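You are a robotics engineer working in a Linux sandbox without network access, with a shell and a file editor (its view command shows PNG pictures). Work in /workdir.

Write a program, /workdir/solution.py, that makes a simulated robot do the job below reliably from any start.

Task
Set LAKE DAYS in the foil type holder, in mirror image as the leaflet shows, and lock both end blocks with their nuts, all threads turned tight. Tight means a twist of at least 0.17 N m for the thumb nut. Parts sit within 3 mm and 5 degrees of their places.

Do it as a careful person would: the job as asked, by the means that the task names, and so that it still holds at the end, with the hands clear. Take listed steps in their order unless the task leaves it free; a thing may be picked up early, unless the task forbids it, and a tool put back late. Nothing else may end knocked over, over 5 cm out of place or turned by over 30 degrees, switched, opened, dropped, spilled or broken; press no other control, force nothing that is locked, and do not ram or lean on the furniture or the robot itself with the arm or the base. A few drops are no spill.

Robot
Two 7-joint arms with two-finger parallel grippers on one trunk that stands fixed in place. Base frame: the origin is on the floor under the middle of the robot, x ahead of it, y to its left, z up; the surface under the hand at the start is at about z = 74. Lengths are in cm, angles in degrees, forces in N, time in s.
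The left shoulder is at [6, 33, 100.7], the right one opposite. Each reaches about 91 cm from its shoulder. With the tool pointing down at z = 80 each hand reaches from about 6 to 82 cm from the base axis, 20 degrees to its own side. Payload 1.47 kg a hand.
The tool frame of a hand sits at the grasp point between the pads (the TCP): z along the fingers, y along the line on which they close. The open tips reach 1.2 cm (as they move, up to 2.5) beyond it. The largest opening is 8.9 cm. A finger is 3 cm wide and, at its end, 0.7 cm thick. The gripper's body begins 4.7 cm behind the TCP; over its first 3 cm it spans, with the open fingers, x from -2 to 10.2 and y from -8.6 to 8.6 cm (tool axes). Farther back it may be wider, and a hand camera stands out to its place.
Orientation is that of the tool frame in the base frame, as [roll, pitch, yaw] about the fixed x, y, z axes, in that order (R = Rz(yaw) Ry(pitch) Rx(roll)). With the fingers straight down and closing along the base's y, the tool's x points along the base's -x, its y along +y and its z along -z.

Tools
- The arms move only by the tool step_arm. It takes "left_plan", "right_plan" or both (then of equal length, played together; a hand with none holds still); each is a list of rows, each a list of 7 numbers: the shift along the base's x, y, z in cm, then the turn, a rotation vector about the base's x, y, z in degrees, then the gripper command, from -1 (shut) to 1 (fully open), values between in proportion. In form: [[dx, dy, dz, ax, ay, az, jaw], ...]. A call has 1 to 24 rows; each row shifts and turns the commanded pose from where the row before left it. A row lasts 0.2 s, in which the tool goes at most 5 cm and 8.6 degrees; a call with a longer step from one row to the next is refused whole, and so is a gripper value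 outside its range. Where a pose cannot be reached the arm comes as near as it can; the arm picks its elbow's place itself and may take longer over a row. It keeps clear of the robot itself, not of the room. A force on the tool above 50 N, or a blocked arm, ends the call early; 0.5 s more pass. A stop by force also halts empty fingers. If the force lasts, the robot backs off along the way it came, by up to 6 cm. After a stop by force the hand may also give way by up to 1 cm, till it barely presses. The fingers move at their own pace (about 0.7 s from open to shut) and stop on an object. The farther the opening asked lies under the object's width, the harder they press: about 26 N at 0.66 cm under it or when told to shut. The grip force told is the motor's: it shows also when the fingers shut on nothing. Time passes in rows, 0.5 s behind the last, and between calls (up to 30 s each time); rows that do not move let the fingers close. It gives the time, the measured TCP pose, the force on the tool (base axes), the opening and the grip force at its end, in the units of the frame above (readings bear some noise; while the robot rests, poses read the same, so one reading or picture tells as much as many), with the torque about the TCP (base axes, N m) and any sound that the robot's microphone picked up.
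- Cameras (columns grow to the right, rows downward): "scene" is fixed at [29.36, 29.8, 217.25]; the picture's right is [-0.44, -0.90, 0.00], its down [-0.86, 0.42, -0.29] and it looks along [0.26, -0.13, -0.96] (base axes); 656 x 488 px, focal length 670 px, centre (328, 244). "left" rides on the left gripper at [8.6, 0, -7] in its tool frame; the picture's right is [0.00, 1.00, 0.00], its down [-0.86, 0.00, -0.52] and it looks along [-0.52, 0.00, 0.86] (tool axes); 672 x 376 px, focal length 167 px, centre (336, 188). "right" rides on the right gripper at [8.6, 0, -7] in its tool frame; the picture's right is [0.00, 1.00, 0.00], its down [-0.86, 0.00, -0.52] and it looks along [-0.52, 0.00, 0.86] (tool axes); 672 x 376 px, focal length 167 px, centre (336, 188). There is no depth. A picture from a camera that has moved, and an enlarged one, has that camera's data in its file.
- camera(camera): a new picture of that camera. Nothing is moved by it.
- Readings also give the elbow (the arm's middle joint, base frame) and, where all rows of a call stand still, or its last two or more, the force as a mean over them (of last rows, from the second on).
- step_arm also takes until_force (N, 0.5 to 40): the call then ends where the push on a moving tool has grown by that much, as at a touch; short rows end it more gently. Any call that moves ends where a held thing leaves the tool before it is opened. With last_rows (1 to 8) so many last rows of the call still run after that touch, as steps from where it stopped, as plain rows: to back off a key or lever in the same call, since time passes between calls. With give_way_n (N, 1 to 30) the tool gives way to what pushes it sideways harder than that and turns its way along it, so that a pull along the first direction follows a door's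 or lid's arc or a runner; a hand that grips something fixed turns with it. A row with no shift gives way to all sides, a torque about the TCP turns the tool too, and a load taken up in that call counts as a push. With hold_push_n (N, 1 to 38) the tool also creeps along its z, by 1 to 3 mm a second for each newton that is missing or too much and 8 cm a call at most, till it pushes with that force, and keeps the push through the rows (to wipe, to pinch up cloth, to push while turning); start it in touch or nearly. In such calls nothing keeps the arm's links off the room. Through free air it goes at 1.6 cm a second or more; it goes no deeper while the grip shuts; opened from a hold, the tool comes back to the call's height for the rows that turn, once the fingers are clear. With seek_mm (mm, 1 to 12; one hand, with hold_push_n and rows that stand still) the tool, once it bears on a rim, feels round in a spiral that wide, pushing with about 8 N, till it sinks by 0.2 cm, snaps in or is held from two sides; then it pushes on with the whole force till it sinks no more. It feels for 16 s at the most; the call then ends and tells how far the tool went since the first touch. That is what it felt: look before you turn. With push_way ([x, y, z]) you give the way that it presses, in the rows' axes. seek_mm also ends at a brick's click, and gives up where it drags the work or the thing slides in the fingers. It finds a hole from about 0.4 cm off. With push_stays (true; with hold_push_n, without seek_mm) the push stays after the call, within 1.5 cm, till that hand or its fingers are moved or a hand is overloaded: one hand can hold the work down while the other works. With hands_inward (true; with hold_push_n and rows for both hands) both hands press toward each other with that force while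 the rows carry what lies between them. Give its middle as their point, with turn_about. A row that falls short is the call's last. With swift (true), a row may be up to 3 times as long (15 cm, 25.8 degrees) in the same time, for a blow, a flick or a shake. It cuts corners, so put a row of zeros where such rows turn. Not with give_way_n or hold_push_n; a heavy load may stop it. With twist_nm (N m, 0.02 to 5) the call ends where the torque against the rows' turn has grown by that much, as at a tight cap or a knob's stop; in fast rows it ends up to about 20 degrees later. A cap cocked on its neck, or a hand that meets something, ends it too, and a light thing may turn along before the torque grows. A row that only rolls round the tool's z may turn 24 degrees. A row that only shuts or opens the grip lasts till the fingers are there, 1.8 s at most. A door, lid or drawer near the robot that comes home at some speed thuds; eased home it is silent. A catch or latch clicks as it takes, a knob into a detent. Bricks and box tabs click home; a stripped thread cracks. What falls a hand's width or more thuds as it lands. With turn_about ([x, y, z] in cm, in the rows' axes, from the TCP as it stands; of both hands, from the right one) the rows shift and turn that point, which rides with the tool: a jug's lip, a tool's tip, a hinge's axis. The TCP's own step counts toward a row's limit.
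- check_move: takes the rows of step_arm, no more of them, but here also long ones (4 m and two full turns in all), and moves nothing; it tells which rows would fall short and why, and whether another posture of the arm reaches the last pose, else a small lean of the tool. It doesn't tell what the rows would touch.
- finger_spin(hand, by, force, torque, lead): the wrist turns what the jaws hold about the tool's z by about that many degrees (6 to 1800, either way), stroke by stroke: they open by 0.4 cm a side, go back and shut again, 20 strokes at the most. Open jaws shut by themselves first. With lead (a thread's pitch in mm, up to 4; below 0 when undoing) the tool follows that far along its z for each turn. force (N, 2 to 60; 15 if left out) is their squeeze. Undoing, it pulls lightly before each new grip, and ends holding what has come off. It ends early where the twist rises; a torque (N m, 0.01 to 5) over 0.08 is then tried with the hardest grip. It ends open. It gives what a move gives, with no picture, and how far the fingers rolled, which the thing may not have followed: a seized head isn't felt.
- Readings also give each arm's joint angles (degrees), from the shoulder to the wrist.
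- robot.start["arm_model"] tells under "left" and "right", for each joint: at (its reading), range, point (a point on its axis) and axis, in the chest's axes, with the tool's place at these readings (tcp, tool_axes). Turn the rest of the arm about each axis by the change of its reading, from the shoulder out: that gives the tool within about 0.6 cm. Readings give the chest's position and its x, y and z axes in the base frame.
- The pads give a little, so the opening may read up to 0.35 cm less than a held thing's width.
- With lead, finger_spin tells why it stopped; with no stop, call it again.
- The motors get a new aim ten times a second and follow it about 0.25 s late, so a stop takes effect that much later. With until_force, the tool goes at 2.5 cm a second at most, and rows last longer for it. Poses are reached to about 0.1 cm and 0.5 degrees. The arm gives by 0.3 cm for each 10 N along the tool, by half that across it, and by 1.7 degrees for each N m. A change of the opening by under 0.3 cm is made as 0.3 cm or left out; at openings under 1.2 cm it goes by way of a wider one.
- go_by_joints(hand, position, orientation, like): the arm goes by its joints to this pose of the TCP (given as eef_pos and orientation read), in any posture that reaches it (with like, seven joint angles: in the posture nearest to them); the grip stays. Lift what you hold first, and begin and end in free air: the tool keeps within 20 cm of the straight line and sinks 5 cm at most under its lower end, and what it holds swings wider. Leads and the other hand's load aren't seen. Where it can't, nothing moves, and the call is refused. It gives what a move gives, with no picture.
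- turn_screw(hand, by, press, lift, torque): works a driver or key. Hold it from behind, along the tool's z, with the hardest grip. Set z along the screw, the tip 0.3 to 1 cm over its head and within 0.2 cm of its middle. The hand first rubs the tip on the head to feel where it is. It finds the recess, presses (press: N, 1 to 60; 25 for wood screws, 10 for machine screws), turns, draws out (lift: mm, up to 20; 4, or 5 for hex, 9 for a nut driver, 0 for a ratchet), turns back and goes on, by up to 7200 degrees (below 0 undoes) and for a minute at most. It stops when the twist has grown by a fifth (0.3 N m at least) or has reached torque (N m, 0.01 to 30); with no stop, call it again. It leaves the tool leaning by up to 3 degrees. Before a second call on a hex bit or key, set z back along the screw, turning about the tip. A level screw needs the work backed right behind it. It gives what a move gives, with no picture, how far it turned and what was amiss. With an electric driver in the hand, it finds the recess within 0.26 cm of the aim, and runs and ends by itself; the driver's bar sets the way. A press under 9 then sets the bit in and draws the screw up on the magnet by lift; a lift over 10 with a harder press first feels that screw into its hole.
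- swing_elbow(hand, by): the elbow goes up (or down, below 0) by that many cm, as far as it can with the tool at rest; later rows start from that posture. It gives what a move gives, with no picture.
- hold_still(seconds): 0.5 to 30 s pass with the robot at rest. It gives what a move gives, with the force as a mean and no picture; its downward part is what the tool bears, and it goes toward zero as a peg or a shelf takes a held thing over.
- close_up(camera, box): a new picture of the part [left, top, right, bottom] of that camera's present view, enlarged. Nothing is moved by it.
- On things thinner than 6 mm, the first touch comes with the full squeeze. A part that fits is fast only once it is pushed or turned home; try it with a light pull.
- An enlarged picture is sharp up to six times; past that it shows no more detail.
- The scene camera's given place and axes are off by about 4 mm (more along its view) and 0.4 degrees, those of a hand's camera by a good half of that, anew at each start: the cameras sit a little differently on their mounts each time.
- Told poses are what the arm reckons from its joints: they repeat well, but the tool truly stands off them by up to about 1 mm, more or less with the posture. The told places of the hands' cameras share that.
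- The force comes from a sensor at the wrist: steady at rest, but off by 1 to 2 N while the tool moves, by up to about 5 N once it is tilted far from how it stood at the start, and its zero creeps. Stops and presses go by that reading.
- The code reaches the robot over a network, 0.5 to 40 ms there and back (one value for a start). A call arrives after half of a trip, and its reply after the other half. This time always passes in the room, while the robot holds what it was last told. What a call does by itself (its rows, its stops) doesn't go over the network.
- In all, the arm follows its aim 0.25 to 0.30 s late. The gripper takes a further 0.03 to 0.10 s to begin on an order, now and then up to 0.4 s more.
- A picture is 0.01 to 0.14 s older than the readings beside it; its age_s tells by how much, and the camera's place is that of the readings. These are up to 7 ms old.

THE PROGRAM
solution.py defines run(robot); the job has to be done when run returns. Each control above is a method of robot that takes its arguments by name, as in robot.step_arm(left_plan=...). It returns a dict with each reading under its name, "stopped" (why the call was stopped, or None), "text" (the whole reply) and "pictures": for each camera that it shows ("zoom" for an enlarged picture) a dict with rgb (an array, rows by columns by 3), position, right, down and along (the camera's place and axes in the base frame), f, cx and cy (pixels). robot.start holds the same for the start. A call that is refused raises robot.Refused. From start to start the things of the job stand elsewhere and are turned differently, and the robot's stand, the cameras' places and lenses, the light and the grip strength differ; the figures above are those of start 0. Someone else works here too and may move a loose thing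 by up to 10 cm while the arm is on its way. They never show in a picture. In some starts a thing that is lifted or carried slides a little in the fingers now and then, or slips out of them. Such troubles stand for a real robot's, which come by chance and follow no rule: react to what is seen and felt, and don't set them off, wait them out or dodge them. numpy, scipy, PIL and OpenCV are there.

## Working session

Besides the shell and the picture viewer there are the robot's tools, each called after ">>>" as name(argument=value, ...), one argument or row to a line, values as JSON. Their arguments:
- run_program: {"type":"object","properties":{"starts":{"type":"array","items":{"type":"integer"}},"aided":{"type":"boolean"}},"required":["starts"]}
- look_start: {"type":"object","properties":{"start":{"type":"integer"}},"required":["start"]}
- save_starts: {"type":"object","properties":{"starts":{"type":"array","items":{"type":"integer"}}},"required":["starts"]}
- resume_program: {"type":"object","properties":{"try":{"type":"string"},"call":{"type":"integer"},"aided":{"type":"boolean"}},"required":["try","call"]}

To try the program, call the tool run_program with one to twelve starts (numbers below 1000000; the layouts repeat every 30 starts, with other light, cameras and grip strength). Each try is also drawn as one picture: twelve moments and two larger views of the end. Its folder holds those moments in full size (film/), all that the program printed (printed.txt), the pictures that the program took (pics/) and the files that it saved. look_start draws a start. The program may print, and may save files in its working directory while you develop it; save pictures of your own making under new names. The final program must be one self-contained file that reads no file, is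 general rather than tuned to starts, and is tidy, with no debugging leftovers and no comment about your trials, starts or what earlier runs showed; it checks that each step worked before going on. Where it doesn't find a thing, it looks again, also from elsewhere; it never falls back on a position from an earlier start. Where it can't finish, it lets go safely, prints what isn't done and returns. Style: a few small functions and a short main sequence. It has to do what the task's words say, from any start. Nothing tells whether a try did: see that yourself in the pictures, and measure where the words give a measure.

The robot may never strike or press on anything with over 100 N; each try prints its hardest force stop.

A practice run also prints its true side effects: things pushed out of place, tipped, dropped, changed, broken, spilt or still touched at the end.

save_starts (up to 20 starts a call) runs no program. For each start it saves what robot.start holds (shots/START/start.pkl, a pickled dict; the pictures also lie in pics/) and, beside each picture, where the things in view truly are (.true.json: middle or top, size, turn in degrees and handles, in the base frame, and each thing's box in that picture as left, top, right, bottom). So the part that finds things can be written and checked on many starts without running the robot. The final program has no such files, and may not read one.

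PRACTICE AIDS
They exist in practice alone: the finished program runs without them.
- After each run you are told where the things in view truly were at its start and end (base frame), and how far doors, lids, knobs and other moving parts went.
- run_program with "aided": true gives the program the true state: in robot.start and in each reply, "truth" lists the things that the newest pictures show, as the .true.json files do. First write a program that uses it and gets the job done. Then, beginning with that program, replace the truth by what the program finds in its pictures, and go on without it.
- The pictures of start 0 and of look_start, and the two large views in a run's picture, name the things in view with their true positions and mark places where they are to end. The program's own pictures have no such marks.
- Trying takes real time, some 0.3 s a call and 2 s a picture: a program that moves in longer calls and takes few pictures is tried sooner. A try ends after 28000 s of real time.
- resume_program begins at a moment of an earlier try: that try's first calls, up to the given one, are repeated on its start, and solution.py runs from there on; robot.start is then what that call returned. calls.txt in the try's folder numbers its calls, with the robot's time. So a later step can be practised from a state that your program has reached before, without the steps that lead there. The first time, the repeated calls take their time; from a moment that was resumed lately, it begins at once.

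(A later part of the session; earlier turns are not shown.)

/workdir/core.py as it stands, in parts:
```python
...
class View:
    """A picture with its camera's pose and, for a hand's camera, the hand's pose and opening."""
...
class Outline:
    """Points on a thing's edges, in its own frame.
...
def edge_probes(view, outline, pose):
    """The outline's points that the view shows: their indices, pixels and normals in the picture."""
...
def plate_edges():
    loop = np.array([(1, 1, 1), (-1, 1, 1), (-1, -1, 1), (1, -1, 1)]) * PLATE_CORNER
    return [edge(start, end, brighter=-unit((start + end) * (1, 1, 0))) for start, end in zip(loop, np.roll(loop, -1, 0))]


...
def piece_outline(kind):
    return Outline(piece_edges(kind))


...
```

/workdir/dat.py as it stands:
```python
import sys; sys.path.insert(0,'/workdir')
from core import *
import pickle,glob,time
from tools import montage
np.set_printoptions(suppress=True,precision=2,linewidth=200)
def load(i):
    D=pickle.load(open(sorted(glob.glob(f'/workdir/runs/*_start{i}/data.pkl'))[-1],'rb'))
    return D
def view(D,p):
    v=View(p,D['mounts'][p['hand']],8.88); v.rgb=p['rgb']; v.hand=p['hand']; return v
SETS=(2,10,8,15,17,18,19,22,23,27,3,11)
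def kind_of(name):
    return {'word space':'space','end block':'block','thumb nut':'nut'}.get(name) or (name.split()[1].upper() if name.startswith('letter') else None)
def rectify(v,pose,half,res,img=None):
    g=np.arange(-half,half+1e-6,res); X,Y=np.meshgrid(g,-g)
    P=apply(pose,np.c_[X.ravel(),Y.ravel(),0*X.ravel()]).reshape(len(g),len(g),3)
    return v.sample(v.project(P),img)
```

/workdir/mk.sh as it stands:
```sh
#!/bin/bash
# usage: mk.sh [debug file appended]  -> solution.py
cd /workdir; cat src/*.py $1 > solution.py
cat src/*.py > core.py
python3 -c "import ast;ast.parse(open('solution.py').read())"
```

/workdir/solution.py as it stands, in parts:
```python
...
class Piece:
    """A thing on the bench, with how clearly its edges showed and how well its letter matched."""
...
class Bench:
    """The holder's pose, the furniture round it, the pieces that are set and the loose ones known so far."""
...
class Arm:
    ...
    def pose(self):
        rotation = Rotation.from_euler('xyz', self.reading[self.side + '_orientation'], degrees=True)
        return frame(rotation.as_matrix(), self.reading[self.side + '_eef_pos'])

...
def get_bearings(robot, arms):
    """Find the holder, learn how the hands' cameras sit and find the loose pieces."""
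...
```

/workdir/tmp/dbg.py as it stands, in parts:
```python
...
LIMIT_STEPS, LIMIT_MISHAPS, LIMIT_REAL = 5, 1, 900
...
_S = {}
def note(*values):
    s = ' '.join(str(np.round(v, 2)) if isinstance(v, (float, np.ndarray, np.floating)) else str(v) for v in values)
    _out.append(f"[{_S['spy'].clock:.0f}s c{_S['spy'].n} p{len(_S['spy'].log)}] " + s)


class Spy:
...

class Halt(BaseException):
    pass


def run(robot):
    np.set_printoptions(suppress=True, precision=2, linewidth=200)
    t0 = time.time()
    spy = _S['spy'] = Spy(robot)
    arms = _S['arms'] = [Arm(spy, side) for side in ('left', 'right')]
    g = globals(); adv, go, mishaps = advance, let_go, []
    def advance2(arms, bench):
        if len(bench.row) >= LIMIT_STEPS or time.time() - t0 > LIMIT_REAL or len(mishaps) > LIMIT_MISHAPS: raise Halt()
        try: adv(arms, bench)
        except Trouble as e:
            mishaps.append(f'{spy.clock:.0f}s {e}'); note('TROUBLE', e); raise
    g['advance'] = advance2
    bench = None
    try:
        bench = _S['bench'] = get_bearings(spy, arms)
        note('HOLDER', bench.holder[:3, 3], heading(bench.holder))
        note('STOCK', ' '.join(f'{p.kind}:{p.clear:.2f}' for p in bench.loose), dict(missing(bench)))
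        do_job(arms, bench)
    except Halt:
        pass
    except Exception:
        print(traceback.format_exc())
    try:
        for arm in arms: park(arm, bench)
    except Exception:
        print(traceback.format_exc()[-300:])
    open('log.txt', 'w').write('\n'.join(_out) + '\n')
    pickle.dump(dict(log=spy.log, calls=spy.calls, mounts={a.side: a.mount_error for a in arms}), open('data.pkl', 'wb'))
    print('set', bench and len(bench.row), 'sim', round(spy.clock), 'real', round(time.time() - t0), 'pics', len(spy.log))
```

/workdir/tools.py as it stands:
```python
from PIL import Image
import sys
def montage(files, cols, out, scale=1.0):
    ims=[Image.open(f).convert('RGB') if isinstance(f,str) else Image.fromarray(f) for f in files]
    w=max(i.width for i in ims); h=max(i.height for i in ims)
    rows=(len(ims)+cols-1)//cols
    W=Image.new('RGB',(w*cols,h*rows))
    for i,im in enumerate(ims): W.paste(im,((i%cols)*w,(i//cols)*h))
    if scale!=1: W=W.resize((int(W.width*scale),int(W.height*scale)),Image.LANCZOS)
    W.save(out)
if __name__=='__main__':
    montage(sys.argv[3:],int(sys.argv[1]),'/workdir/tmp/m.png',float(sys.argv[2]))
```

```bash
cd /workdir && wc -l solution.py src/*.py && cat runs/012_start*/log.txt && tail -5 runs/012_start5/calls.txt | cut -c1-200 && python3 - <<'E'
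s=open('tmp/dbg.py').read()
s=s.replace("class Halt(","Arm.force = property(lambda self: np.array(self.reading[self.side + '_ft_force']))\nRESUME = None\n\n\nclass Halt(")
s=s.replace("    spy = _S['spy'] = Spy(robot)\n","""    spy = _S['spy'] = Spy(robot)
    states = []
    if RESUME:
        import base64
        st = pickle.loads(base64.b64decode(RESUME))
        spy.start = dict(st['start'], **{k: v for k, v in robot.start.items()}); spy.n = st['n']
""")
s=s.replace("        try: adv(arms, bench)\n","""        states.append(dict(n=spy.n, start={k: spy.start[k] for k in ('arm_model', 'chest position')}, holder=bench.holder.tolist(),
                           row=[(p.kind, p.pose.tolist()) for p in bench.row], loose=[(p.kind, p.pose.tolist()) for p in bench.loose],
                           arms=[dict(mount_error=a.mount_error.tolist(), opening=float(a.opening), parked=bool(a.parked)) for a in arms]))
        note('STATE', len(states) - 1)
        try: adv(arms, bench)
""")
s=s.replace("        bench = _S['bench'] = get_bearings(spy, arms)\n","""        if RESUME:
            bench = _S['bench'] = Bench(np.array(st['holder']))
            bench.row, bench.loose = ([Piece(k, np.array(p)) for k, p in st[key]] for key in ('row', 'loose'))
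            for a, d in zip(arms, st['arms']):
                a.mount_error, a.opening, a.parked = np.array(d['mount_error']), d['opening'], d['parked']
        else:
            bench = _S['bench'] = get_bearings(spy, arms)
""")
s=s.replace("calls=spy.calls,","calls=spy.calls, states=states,")
open('tmp/dbg.py','w').write(s)
E
cat > mkres.py <<'E'
# usage: python3 mkres.py RUN_DIR STATE_INDEX [steps mishaps real] -> solution.py that resumes there
import pickle,sys,base64,subprocess
st=pickle.load(open(f'/workdir/runs/{sys.argv[1]}/data.pkl','rb'))['states'][int(sys.argv[2])]
s=open('/workdir/tmp/dbg.py').read()+f"\nRESUME = {base64.b64encode(pickle.dumps(st))!r}\n"
if len(sys.argv)>3: s+="LIMIT_STEPS, LIMIT_MISHAPS, LIMIT_REAL = %s\n"%', '.join(sys.argv[3:6])
open('/workdir/tmp/res.py','w').write(s); subprocess.run(['/workdir/mk.sh','tmp/res.py']); print('call',st['n'],'row',len(st['row']))
E
./mk.sh tmp/dbg.py
```

```text
  1673 solution.py
   223 src/a_base.py
   191 src/b_arm.py
   250 src/c_cam.py
   140 src/d_holder.py
    52 src/e_blobs.py
   233 src/f_shapes.py
   118 src/g_stock.py
   109 src/h_plan.py
   206 src/i_act.py
    83 src/z_main.py
  3278 total
[161s c84 p42] HOLDER [60.1  -1.38 76.9 ] -90.07
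[161s c84 p42] STOCK A:0.72 K:0.72 R:0.75 S:0.65 E:0.67 D:0.55 N:0.58 block:0.73 block:0.69 A:0.72 Y:0.73 space:0.63 nut:0.69 nut:0.72 L:0.76 F:0.79 {}
[161s c84 p42] MOVE block right True [32.   12.49 -0.38] 0.0 0.0 148.3
[170s c87 p43]   again block [-0.    0.01  0.  ] 0.14 0.8 0.0
[172s c82 p41] HOLDER [64.99 -1.54 76.79] -89.96
[172s c82 p41] STOCK K:0.69 Y:0.71 R:0.70 E:0.61 S:0.75 F:0.72 N:0.75 A:0.75 block:0.76 block:0.73 D:0.74 A:0.77 nut:0.82 L:0.81 space:0.75 nut:0.72 {}
[172s c82 p41] MOVE block right False [31.92 12.49 -0.17] 7.5 7.5 171.6
[183s c84 p42]   again block [ 0.02 -0.02  0.  ] 0.14 0.77 0.0
[136s c74 p38] HOLDER [64.98 -6.49 76.79] -89.96
[136s c74 p38] STOCK A:0.59 A:0.65 L:0.66 Y:0.75 D:0.57 R:0.77 K:0.65 N:0.71 F:0.67 block:0.68 block:0.78 space:0.86 S:0.74 E:0.56 nut:0.72 nut:0.73 {}
[136s c74 p38] MOVE block right False [31.9  12.54 -0.2 ] 7.5 7.5 129.7
[151s c77 p39]   again block [-0.01  0.    0.  ] 0.07 0.82 0.0
[139s c74 p38] HOLDER [60.   -6.39 76.81] -90.01
[139s c74 p38] STOCK A:0.68 Y:0.67 R:0.72 S:0.75 A:0.71 K:0.72 L:0.74 N:0.75 F:0.60 block:0.68 block:0.74 E:0.53 nut:0.62 nut:0.54 space:0.58 D:0.75 {}
[139s c74 p38] MOVE block right True [32.05 12.55 -0.02] 0.0 0.0 133.4
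[148s c77 p39]   again block [0.01 0.07 0.  ] 0.17 0.75 0.0
75 143.5 s step_arm
76 147.9 s step_arm
77 147.9 s close_up
78 150.8 s step_arm
79 154.6 s step_arm
```

>>> run_program(
  starts=[5,11,10],
)

```text
start 5: the program ran to its end; ended at 427 s after 163 calls; force stops 0; side effects: none; picture: runs/013_start5/film.png
truly, at the start (base frame, cm): letter l type middle [56.3, 27.2, 76.8], turned 61.0 degrees; letter a type middle [74.7, -31.6, 76.4], turned -75.0 degrees; letter k type middle [50.6, 32.7, 76.4], turned 68.0 degrees; letter e type middle [50.6, -16.4, 76.4], turned -123.0 degrees; word space middle [58.8, -26.8, 76.6], turned -21.0 degrees; letter d type middle [51.9, 1.0, 76.4], turned 43.0 degrees; letter a type middle [45.9, 6.2, 75.2], turned 128.0 degrees; letter y type middle [59.9, -45.7, 76.4], turned -107.0 degrees; letter s type middle [47.2, -35.9, 75.2], turned 135.0 degrees; end block middle [72.5, -38.4, 76.5], turned -90.0 degrees; end block middle [72.5, 27.6, 76.5], turned -90.0 degrees; thumb nut middle [54.4, -45.3, 75.8], turned -21.0 degrees; thumb nut middle [77.3, -1.0, 75.8], turned 83.0 degrees; type holder middle [65.2, -6.5, 77.0], turned -90.0 degrees; letter r type middle [55.8, -39.8, 76.8], turned -90.0 degrees; letter n type middle [55.8, 21.0, 76.8], turned -90.0 degrees
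truly, at the end (base frame, cm): letter l type middle [60.0, -14.6, 78.0], turned -90.0 degrees; letter a type middle [60.0, -12.6, 78.0], turned -90.0 degrees; letter k type middle [50.6, 32.7, 76.4], turned 68.0 degrees; letter e type middle [50.6, -16.4, 76.4], turned -123.0 degrees; word space middle [58.8, -26.8, 76.6], turned -21.0 degrees; letter d type middle [51.9, 1.0, 76.4], turned 43.0 degrees; letter a type middle [45.9, 6.2, 75.2], turned 128.0 degrees; letter y type middle [59.9, -45.7, 76.4], turned -107.0 degrees; letter s type middle [47.2, -35.9, 75.2], turned 135.0 degrees; end block middle [60.0, -17.9, 77.3], turned -90.0 degrees; end block middle [72.5, 27.6, 76.5], turned -90.0 degrees; thumb nut middle [60.0, -18.9, 78.4], turned -111.0 degrees; thumb nut middle [77.3, -1.0, 75.8], turned 83.0 degrees; letter r type middle [55.8, -39.8, 76.8], turned -90.0 degrees; letter n type middle [55.8, 21.0, 76.8], turned -90.0 degrees
set 4 sim 427 real 908 pics 66

start 11: the program ran to its end; ended at 637 s after 211 calls; force stops 0; side effects: none; picture: runs/013_start11/film.png
truly, at the start (base frame, cm): letter l type middle [51.8, 28.1, 75.2], turned -87.0 degrees; letter a type middle [51.4, 10.8, 75.1], turned -7.0 degrees; letter k type middle [58.3, 38.3, 76.4], turned 103.0 degrees; letter e type middle [64.7, -42.8, 76.4], turned -24.0 degrees; word space middle [75.2, -22.3, 76.2], turned 104.0 degrees; letter d type middle [71.2, 44.1, 75.1], turned 174.0 degrees; letter a type middle [58.5, 20.7, 76.8], turned -180.0 degrees; letter y type middle [68.3, -31.0, 76.8], turned 20.0 degrees; letter s type middle [69.2, -36.1, 76.8], turned 66.0 degrees; end block middle [77.5, -33.4, 76.5], turned -90.0 degrees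; end block middle [77.5, 32.6, 76.5], turned -90.0 degrees; thumb nut middle [54.5, -5.7, 75.8], turned 172.0 degrees; thumb nut middle [73.2, 30.9, 75.8], turned -6.0 degrees; letter n type middle [60.8, 26.0, 76.8], turned -90.0 degrees; letter f type middle [67.2, 20.2, 76.8], turned -90.0 degrees; type holder middle [70.2, -1.5, 77.0], turned -90.0 degrees
truly, at the end (base frame, cm): letter l type middle [42.7, 12.7, 75.2], turned -45.0 degrees; letter a type middle [51.4, 10.8, 75.1], turned -7.0 degrees; letter k type middle [58.3, 38.3, 76.4], turned 103.0 degrees; letter e type middle [64.7, -42.8, 76.4], turned -24.0 degrees; word space middle [75.2, -22.3, 76.2], turned 104.0 degrees; letter d type middle [71.2, 44.1, 75.1], turned 174.0 degrees; letter a type middle [58.5, 20.7, 76.8], turned -180.0 degrees; letter y type middle [68.3, -31.0, 76.8], turned 20.0 degrees; letter s type middle [69.2, -36.1, 76.8], turned 66.0 degrees; end block middle [65.0, -12.9, 77.3], turned -90.0 degrees; end block middle [77.5, 32.6, 76.5], turned -90.0 degrees; thumb nut middle [65.0, -13.9, 78.4], turned 141.0 degrees; thumb nut middle [73.2, 30.9, 75.8], turned -6.0 degrees; letter r type middle [60.8, -34.8, 76.8], turned -90.0 degrees; letter n type middle [60.8, 26.0, 76.8], turned -90.0 degrees
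Trying again: the type L has shifted in the fingers.
set 2 sim 637 real 1311 pics 93

start 10: the program ran to its end; ended at 422 s after 210 calls; force stops 0; side effects: none; picture: runs/013_start10/film.png
truly, at the start (base frame, cm): letter l type middle [52.9, 10.5, 76.4], turned 173.0 degrees; letter a type middle [46.6, -13.0, 75.1], turned 169.0 degrees; letter k type middle [68.8, 41.0, 76.4], turned 97.0 degrees; letter e type middle [66.4, -44.1, 76.4], turned -158.0 degrees; word space middle [53.4, -14.1, 76.2], turned -29.0 degrees; letter d type middle [71.8, 22.0, 76.4], turned 115.0 degrees; letter a type middle [56.2, 39.7, 76.4], turned -48.0 degrees; letter y type middle [50.2, -18.2, 76.4], turned -98.0 degrees; letter s type middle [60.5, -41.4, 76.4], turned 76.0 degrees; end block middle [72.5, -33.4, 76.5], turned -90.0 degrees; end block middle [72.5, 32.6, 76.5], turned -90.0 degrees; thumb nut middle [50.4, -2.4, 75.8], turned 66.0 degrees; thumb nut middle [47.2, 14.5, 75.1], turned -90.0 degrees; letter n type middle [55.8, 26.0, 76.8], turned -90.0 degrees; letter r type middle [55.8, -34.8, 76.8], turned -90.0 degrees; letter f type middle [62.2, 20.2, 76.8], turned -90.0 degrees
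truly, at the end (base frame, cm): letter l type middle [52.9, 10.5, 76.4], turned 173.0 degrees; letter a type middle [46.6, -13.0, 75.1], turned 169.0 degrees; letter k type middle [68.8, 41.0, 76.4], turned 97.0 degrees; letter e type middle [66.3, -44.1, 76.4], turned -158.0 degrees; word space middle [53.4, -14.1, 76.2], turned -29.0 degrees; letter d type middle [71.8, 22.0, 76.4], turned 114.0 degrees; letter a type middle [56.2, 39.7, 76.4], turned -48.0 degrees; letter y type middle [50.2, -18.2, 76.4], turned -99.0 degrees; letter s type middle [60.4, -41.4, 76.4], turned 76.0 degrees; end block middle [60.0, -12.8, 77.3], turned -90.0 degrees; end block middle [72.5, 32.6, 76.5], turned -90.0 degrees; thumb nut middle [50.4, -2.4, 75.8], turned 66.0 degrees; thumb nut middle [47.2, 14.5, 75.1], turned -90.0 degrees; letter r type middle [55.7, -34.8, 76.8], turned -90.0 degrees; letter n type middle [55.8, 26.0, 76.8], turned -90.0 degrees
Trying again: the right hand was stopped on its way: stopped in row 7 (right hand): the held thing left the tool; the commanded pose is now the measured one.
Trying again: a thumb nut is not in the fingers as it should be.
set 1 sim 422 real 813 pics 102
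```

```bash
cd /workdir; cat runs/013_start5/log.txt; echo; cat runs/013_start11/log.txt; echo; cat runs/013_start10/log.txt
```

```text
[141s c78 p40] HOLDER [60.   -6.41 76.8 ] -89.94
[141s c78 p40] STOCK A:0.74 Y:0.73 R:0.73 A:0.71 S:0.74 K:0.73 L:0.74 N:0.75 block:0.71 block:0.76 E:0.49 nut:0.66 space:0.57 nut:0.52 D:0.75 F:0.63 {}
[141s c78 p40] STATE 0
[141s c78 p40] MOVE block right True [32.06 12.53 -0.03] 0.0 0.0 129.7
[150s c81 p41]   again block [-0.01  0.03  0.  ] 0.12 0.74 0.0
[153s c82 p41]   grasp [-0.07  0.    0.03] [ 0.   0.  -0.2] False
[155s c83 p41]   grip 2.4 2.41 [ 0.  -0.1  2.1]
[159s c86 p42]   hold block [-0.05 -0.11  0.19] [ 0.    0.09 -0.  ] 0.79 0.0 2.41
[159s c87 p43]   holder [0.13 0.09 0.05] -0.16 0.72
[163s c89 p43]   lower [ 0.03 -0.02 -0.02] [0.5 0.  0. ] 2.41 True
[169s c93 p44] row block [-0.02 -0.01 -0.  ] -0.68 0.71 0.0
[169s c93 p44] STATE 1
[169s c93 p44] MOVE nut right True [38.99 -5.53 -0.95] 0.0 0.0 168.9
[173s c95 p45]   again nut [-0.07 -0.03  0.  ] 0.03 0.76 0.0
[176s c96 p45]   grasp [ 0.03 -0.06  0.04] [ 0.4 -0.1 -0.1] False
[178s c97 p45]   grip 2.4 2.31 [ 0.5 -0.1  0.1]
[182s c100 p46]   hold nut [ 0.01  0.03 -0.15] [-0.   -0.52  0.  ] 0.7 0.0 2.31
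[182s c101 p47]   holder [0.07 0.02 0.07] -0.06 0.69
[185s c103 p47]   lower [ 0.03 -0.03  0.35] [ 0.2 -0.3 -0.8] 2.31 True
[186s c105 p48]   hold nut [ 0.02  0.03 -0.04] [-0.    0.14  0.  ] 0.7 0.0 2.31
[186s c106 p49]   holder [0.06 0.02 0.07] -0.09 0.7
[190s c108 p49]   lower [0.   0.01 0.09] [ 0.1 -0.8  0.1] 2.31 True
[192s c110 p49] STATE 2
[199s c114 p51]   nut [12.49  0.    2.45] 0.71
[202s c115 p51]   lower [-0.08 -0.03 -0.13] [ 0.  -0.1 -0.3] 3.12 False
[262s c116 p51]   spin None [-0.03 -0.07 -0.24] [ 0.4 -0.3 -0.2] 3.52
[330s c117 p51]   spin None [ 0.09 -0.07 -0.53] [ 0.  -0.2 -0.4] 3.52
[349s c118 p51]    STOP finger_spin the twist at the wrist rose to the torque asked for
[349s c118 p51]   spin the twist at the wrist rose to the torque asked for [ 0.04 -0.08 -0.46] [-0.1  0.  -0.2] 3.52
[358s c123 p53]   nut [12.49 -0.    1.85] 0.7
[360s c125 p54] row block [ 0.    0.01 -0.  ] -0.07 0.77 0.0
[360s c125 p54] row nut [-0.02 -0.01  0.  ] 0.0 0.76 0.0
[360s c125 p54] STATE 3
[360s c125 p54] MOVE L left True [-33.68  -3.74  -0.  ] 7.5 7.5 146.2
[368s c128 p55]   again L [ 0.06 -0.03  0.  ] 0.63 0.76 0.97
[371s c129 p55]   grasp [ 0.01  0.03 -0.09] [ 0.4 -0.9 -0.7] False
[373s c130 p55]   grip 2.4 2.41 [ 0.3 -0.6 -0.6]
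[380s c134 p56]   hold L [-0.27 -0.04  0.21] [ 0.    0.93 -0.  ] 0.75 0.78 2.41
[380s c135 p57]   holder [-0.01  0.02 -0.03] 0.0 0.76
[384s c137 p57]   lower [ 0.01 -0.02 -0.17] [0.3 0.3 0.2] 2.41 False
[384s c138 p58]   hold L [-0.01 -0.01 -0.04] [-0.   -0.68  0.  ] 0.65 0.73 2.41
[384s c139 p59]   holder [-0.02  0.04 -0.04] -0.04 0.74
[384s c139 p59]   slide [-0.24  0.03 -0.12] 0.15
[386s c140 p59]   slid [ 0.3  0.4 -0.1] False
[393s c144 p60] row block [ 0.    0.01 -0.  ] -0.06 0.9 0.0
[393s c144 p60] row nut [-0.03  0.    0.  ] 0.0 0.74 0.0
[393s c144 p60] row L [0.01 0.04 0.  ] 0.19 0.77 0.99
[393s c144 p60] STATE 4
[393s c144 p60] MOVE A right True [25.19 14.76 -0.4 ] 0.0 0.0 364.6
[402s c147 p61]   again A [ 0.   -0.18  0.  ] 1.15 0.77 0.98
[405s c148 p61]   grasp [-0.05 -0.01  0.  ] [ 0.2 -0.2 -0.3] False
[407s c149 p61]   grip 2.4 2.41 [ 0.4 -0.2 -0.1]
[411s c152 p62]   hold A [ 0.09 -0.06 -0.13] [-0.    0.88 -0.  ] 0.74 0.61 2.41
[411s c153 p63]   holder [0.13 0.06 0.05] -0.25 0.73
[415s c155 p63]   lower [0.06 0.05 0.07] [-0.2 -0.3  0.3] 2.41 True
[415s c156 p64]   hold A [-0.05 -0.04 -0.01] [ 0.   -0.48 -0.  ] 0.73 0.88 2.41
[415s c157 p65]   holder [0.18 0.05 0.08] -0.41 0.69
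[415s c157 p65]   slide [-0.3   0.03  0.04] 0.26
[417s c158 p65]   slid [ 0.2  0.2 -0.1] False
[423s c162 p66] row block [ 0.    0.01 -0.  ] 0.06 0.91 0.0
[423s c162 p66] row nut [-0.   -0.01  0.  ] 0.0 0.76 0.0
[423s c162 p66] row L [0.08 0.03 0.  ] 0.55 0.82 0.99
[423s c162 p66] row A [0.06 0.03 0.  ] -0.16 0.78 0.99

[160s c80 p41] HOLDER [65.   -1.54 76.81] -90.0
[160s c80 p41] STOCK K:0.68 Y:0.73 R:0.71 E:0.64 F:0.72 S:0.75 N:0.75 A:0.75 block:0.72 block:0.74 D:0.72 A:0.76 nut:0.83 L:0.79 space:0.75 nut:0.73 {}
[160s c80 p41] STATE 0
[160s c80 p41] MOVE block right False [31.91 12.5  -0.19] 7.5 7.5 160.5
[172s c82 p42]   again block [0.02 0.02 0.  ] 0.14 0.76 0.0
[174s c83 p42]   grasp [ 0.06 -0.03 -0.02] [0.1 0.  0.1] False
[176s c84 p42]   grip 5.0 5.01 [ 0.1  0.  -0.1]
[182s c87 p43]   hold block [-0.15  0.1   0.25] [ 0.   -0.71 -0.  ] 0.78 0.0 5.01
[186s c88 p43]   lower [ 0.11  0.06 -0.14] [ 0.  -0.3  0.2] 5.01 True
[199s c95 p45] STATE 1
[199s c95 p45] MOVE block right True [-13.67 -22.82  -2.3 ] 0.0 0.0 192.6
[212s c98 p46]   again block [ 0.1  -0.13  0.  ] 0.06 0.79 0.0
[215s c99 p46]   grasp [ 0.04 -0.02 -0.12] [ 0.1  0.2 -0.2] False
[216s c100 p46]   grip 2.4 2.4 [-0.1  0.  -0.2]
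[221s c103 p47]   hold block [-0.1   0.07  0.07] [ 0.   -0.17  0.  ] 0.74 0.0 2.4
[221s c104 p48]   holder [0.07 0.01 0.  ] 0.11 0.67
[224s c106 p48]   lower [ 0.09 -0.    1.94] [-0.3 -0.1  0.2] 2.4 True
[225s c108 p49]   hold block [ 0.02 -0.01  0.03] [ 0.   -0.34  0.  ] 0.74 0.0 2.4
[225s c109 p50]   holder [0.05 0.   0.01] 0.12 0.68
[229s c111 p50]   lower [-0.01 -0.04 -0.08] [-0.1  0.1  1.9] 2.4 False
[235s c115 p51] row block [-0.07 -0.03 -0.  ] 0.37 0.66 0.0
[235s c115 p51] STATE 2
[235s c115 p51] MOVE nut right True [  4.21 -10.47  -0.95] 0.0 0.0 235.1
[238s c117 p52]   again nut [-0.07 -0.    0.  ] 0.02 0.72 0.0
[241s c118 p52]   grasp [-0.07  0.03 -0.09] [-0.3 -0.1 -0.1] False
[242s c119 p52]   grip 2.4 2.28 [ 0.2 -0.1  0.1]
[246s c122 p53]   hold nut [ 0.02  0.02 -0.06] [ 0.   -0.64  0.  ] 0.69 0.0 2.28
[246s c123 p54]   holder [ 0.06 -0.03  0.05] 0.12 0.63
[250s c125 p54]   lower [-0.02  0.08  0.01] [ 0.8  2.5 -0.2] 2.28 True
[252s c127 p54] STATE 3
[258s c131 p56]   nut [12.45  0.    2.34] 0.69
[262s c132 p56]   lower [ 0.02  0.01 -0.03] [ 0.1 -0.2  0.2] 3.12 False
[324s c133 p56]   spin None [-0.05  0.09 -0.18] [-0.2  0.2  0.2] 3.51
[393s c134 p56]   spin None [-0.01  0.09 -0.54] [-0.3  0.4 -0.2] 3.51
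[413s c135 p56]    STOP finger_spin the twist at the wrist rose to the torque asked for
[413s c135 p56]   spin the twist at the wrist rose to the torque asked for [ 0.01  0.1  -0.54] [-0.3  0.2  0. ] 3.51
[420s c140 p58]   nut [12.47 -0.01  1.76] 0.67
[423s c142 p59] row block [-0.06 -0.   -0.  ] 1.13 0.75 0.0
[423s c142 p59] row nut [-0.05 -0.01  0.  ] 0.0 0.7 0.0
[423s c142 p59] STATE 4
[423s c142 p59] MOVE L right False [-29.65 -13.31  -1.6 ] 52.5 37.5 423.3
[431s c144 p60]   again L [ 0.16 -0.01  0.  ] 0.0 0.86 0.0
[434s c145 p60]   grasp [-0.06  0.03  0.02] [ 0.2  0.3 -0.4] False
[436s c146 p60]   grip 1.6 1.59 [-0.4  0.4  1.9]
[441s c149 p61]   hold L [-0.11  0.03 -0.04] [ 0.    0.98 -0.  ] 0.84 0.0 1.59
[441s c149 p61] TROUBLE the type L has shifted in the fingers
[450s c152 p61]   lower [0.01 0.03 1.64] [-0.2 -0.1  0.6] 1.59 True
[455s c156 p62] row block [-0.08 -0.02 -0.  ] 0.86 0.75 0.0
[455s c156 p62] row nut [-0.06 -0.01  0.  ] 0.0 0.69 0.0

[166s c88 p44] HOLDER [60.04 -1.37 76.78] -89.74
[166s c88 p44] STOCK A:0.70 K:0.72 S:0.67 R:0.74 E:0.72 N:0.73 block:0.72 block:0.74 A:0.76 Y:0.70 space:0.79 nut:0.66 L:0.61 nut:0.77 D:0.68 F:0.71 {}
[166s c88 p44] STATE 0
[166s c88 p44] MOVE block right True [32.07 12.36 -0.24] 0.0 0.0 154.0
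[176s c92 p45]   again block [0.   0.04 0.  ] 0.1 0.78 0.0
[179s c93 p45]   grasp [ 0.01  0.06 -0.01] [0.  0.1 0.5] False
[180s c94 p45]   grip 2.4 2.4 [0.  0.1 0.5]
[184s c96 p45]    STOP step_arm stopped in row 7 (right hand): the held thing left the tool; the commanded pose is now the measured one
[184s c96 p45] TROUBLE the right hand was stopped on its way: stopped in row 7 (right hand): the held thing left the tool; the commanded pose is now the measured one
[250s c140 p70] STATE 1
[250s c140 p70] MOVE block right True [19.63  5.09 -0.37] 0.0 0.0 250.1
[256s c142 p71]   again block [-0.02  0.02  0.  ] 0.13 0.83 0.0
[260s c143 p71]   grasp [ 0.05 -0.02 -0.03] [ 0.2 -0.2  1. ] False
[261s c144 p71]   grip 2.4 2.4 [-0.8 -0.2  1. ]
[264s c147 p72]   hold block [-0.14  0.04  0.11] [-0.   0.1 -0. ] 0.77 0.0 2.4
[264s c148 p73]   holder [ 0.15 -0.   -0.02] -0.29 0.71
[268s c150 p73]   lower [-0.01  0.05 -0.05] [ 0.1 -0.2  1. ] 2.4 True
[274s c154 p74] row block [-0.1   0.02 -0.  ] 0.44 0.66 0.0
[274s c154 p74] STATE 2
[274s c154 p74] MOVE nut right False [34.09 12.27 -1.34] 44.43 22.5 274.5
[283s c156 p75]   again nut [0.   0.05 0.  ] 2.0 0.59 0.0
[286s c157 p75]   grasp [ 0.   -0.01  0.05] [ 0.3 -0.3  1.3] False
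[286s c158 p75]   grip 2.4 3.01 [ 0.9 -0.9  1.2]
[286s c158 p75] TROUBLE a thumb nut is not in the fingers as it should be
[288s c159 p75]    STOP step_arm stopped in row 4 (right hand): the held thing left the tool; the commanded pose is now the measured one
[297s c161 p75]   lower [-0.05  0.03  0.06] [ 0.4 -0.3  1.3] 1.66 True
[302s c165 p76] row block [-0.09  0.02 -0.  ] 0.55 0.65 0.0
```

```bash
cd /workdir && cat > dbg.py <<'E'
from dat import *
def loadrun(name):
    D=pickle.load(open(f'/workdir/runs/{name}/data.pkl','rb'))
    for p in D['log']: p['rgb']=cv2.imdecode(p['rgb'],1)
    return D
def rview(D,k):
    p=D['log'][k-1]; v=View(p,D['mounts'][p['hand']],p['gap']); v.rgb=p['rgb']; v.rec=p; return v
def rbench(D,k):
    h,row,loose=D['log'][k-1]['bench']; b=Bench(h); b.row=[Piece(*x) for x in row]; b.loose=[Piece(*x) for x in loose]; return b
def overlay(v,items,img=None):
    im=(v.rgb if img is None else img).copy()
    for outline,pose,col in items:
        idx,px,n=edge_probes(v,outline,pose)
        for x,y in px: cv2.circle(im,(int(round(x*8)),int(round(y*8))),8,col,-1,cv2.LINE_AA,3)
    return im
E
cat > tmp/t_x.py <<'E'
from dbg import *
D=loadrun('013_start5'); ims=[]
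for k in (42,43,46,47,56,57,64,65):
    v=rview(D,k); p=v.rec; b=rbench(D,k)
    kind,h=p['held']
    items=[(piece_outline(kind),p['tool']@h,(255,0,0))]
    if k in (43,47,57,65): items+=[(Outline(plate_edges()),b.holder,(0,255,0))]+[(piece_outline(q.kind),q.pose,(0,255,0)) for q in b.row]
    ims.append(overlay(v,items))
montage(ims,2,'tmp/m.png')
E
python3 tmp/t_x.py
```

```text
Traceback (most recent call last):
  File "/workdir/tmp/t_x.py", line 1, in <module>
    from dbg import *
  File "/workdir/tmp/dbg.py", line 36, in <module>
    Arm.force = property(lambda self: np.array(self.reading[self.side + '_ft_force']))
    ^^^
NameError: name 'Arm' is not defined
```

View /workdir/tmp/m.png

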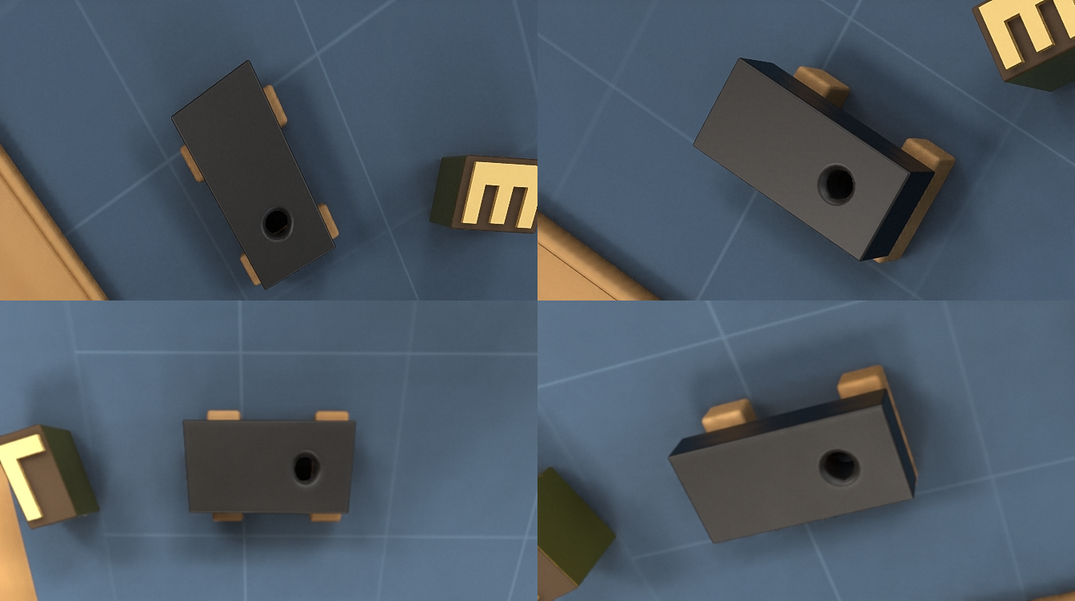

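```bash
cd /workdir && ls && wc -l src/*.py
```

```text
ba.py
core.py
dat.py
dbg.py
lib0.py
mk.sh
mkres.py
pics
rect.py
runs
shots
solution.py
src
start0
t1.py
t2.py
t3.py
tab.py
tmp
tools.py
  223 src/a_base.py
  191 src/b_arm.py
  250 src/c_cam.py
  140 src/d_holder.py
   52 src/e_blobs.py
  233 src/f_shapes.py
  118 src/g_stock.py
  109 src/h_plan.py
  206 src/i_act.py
   83 src/z_main.py
 1605 total
```

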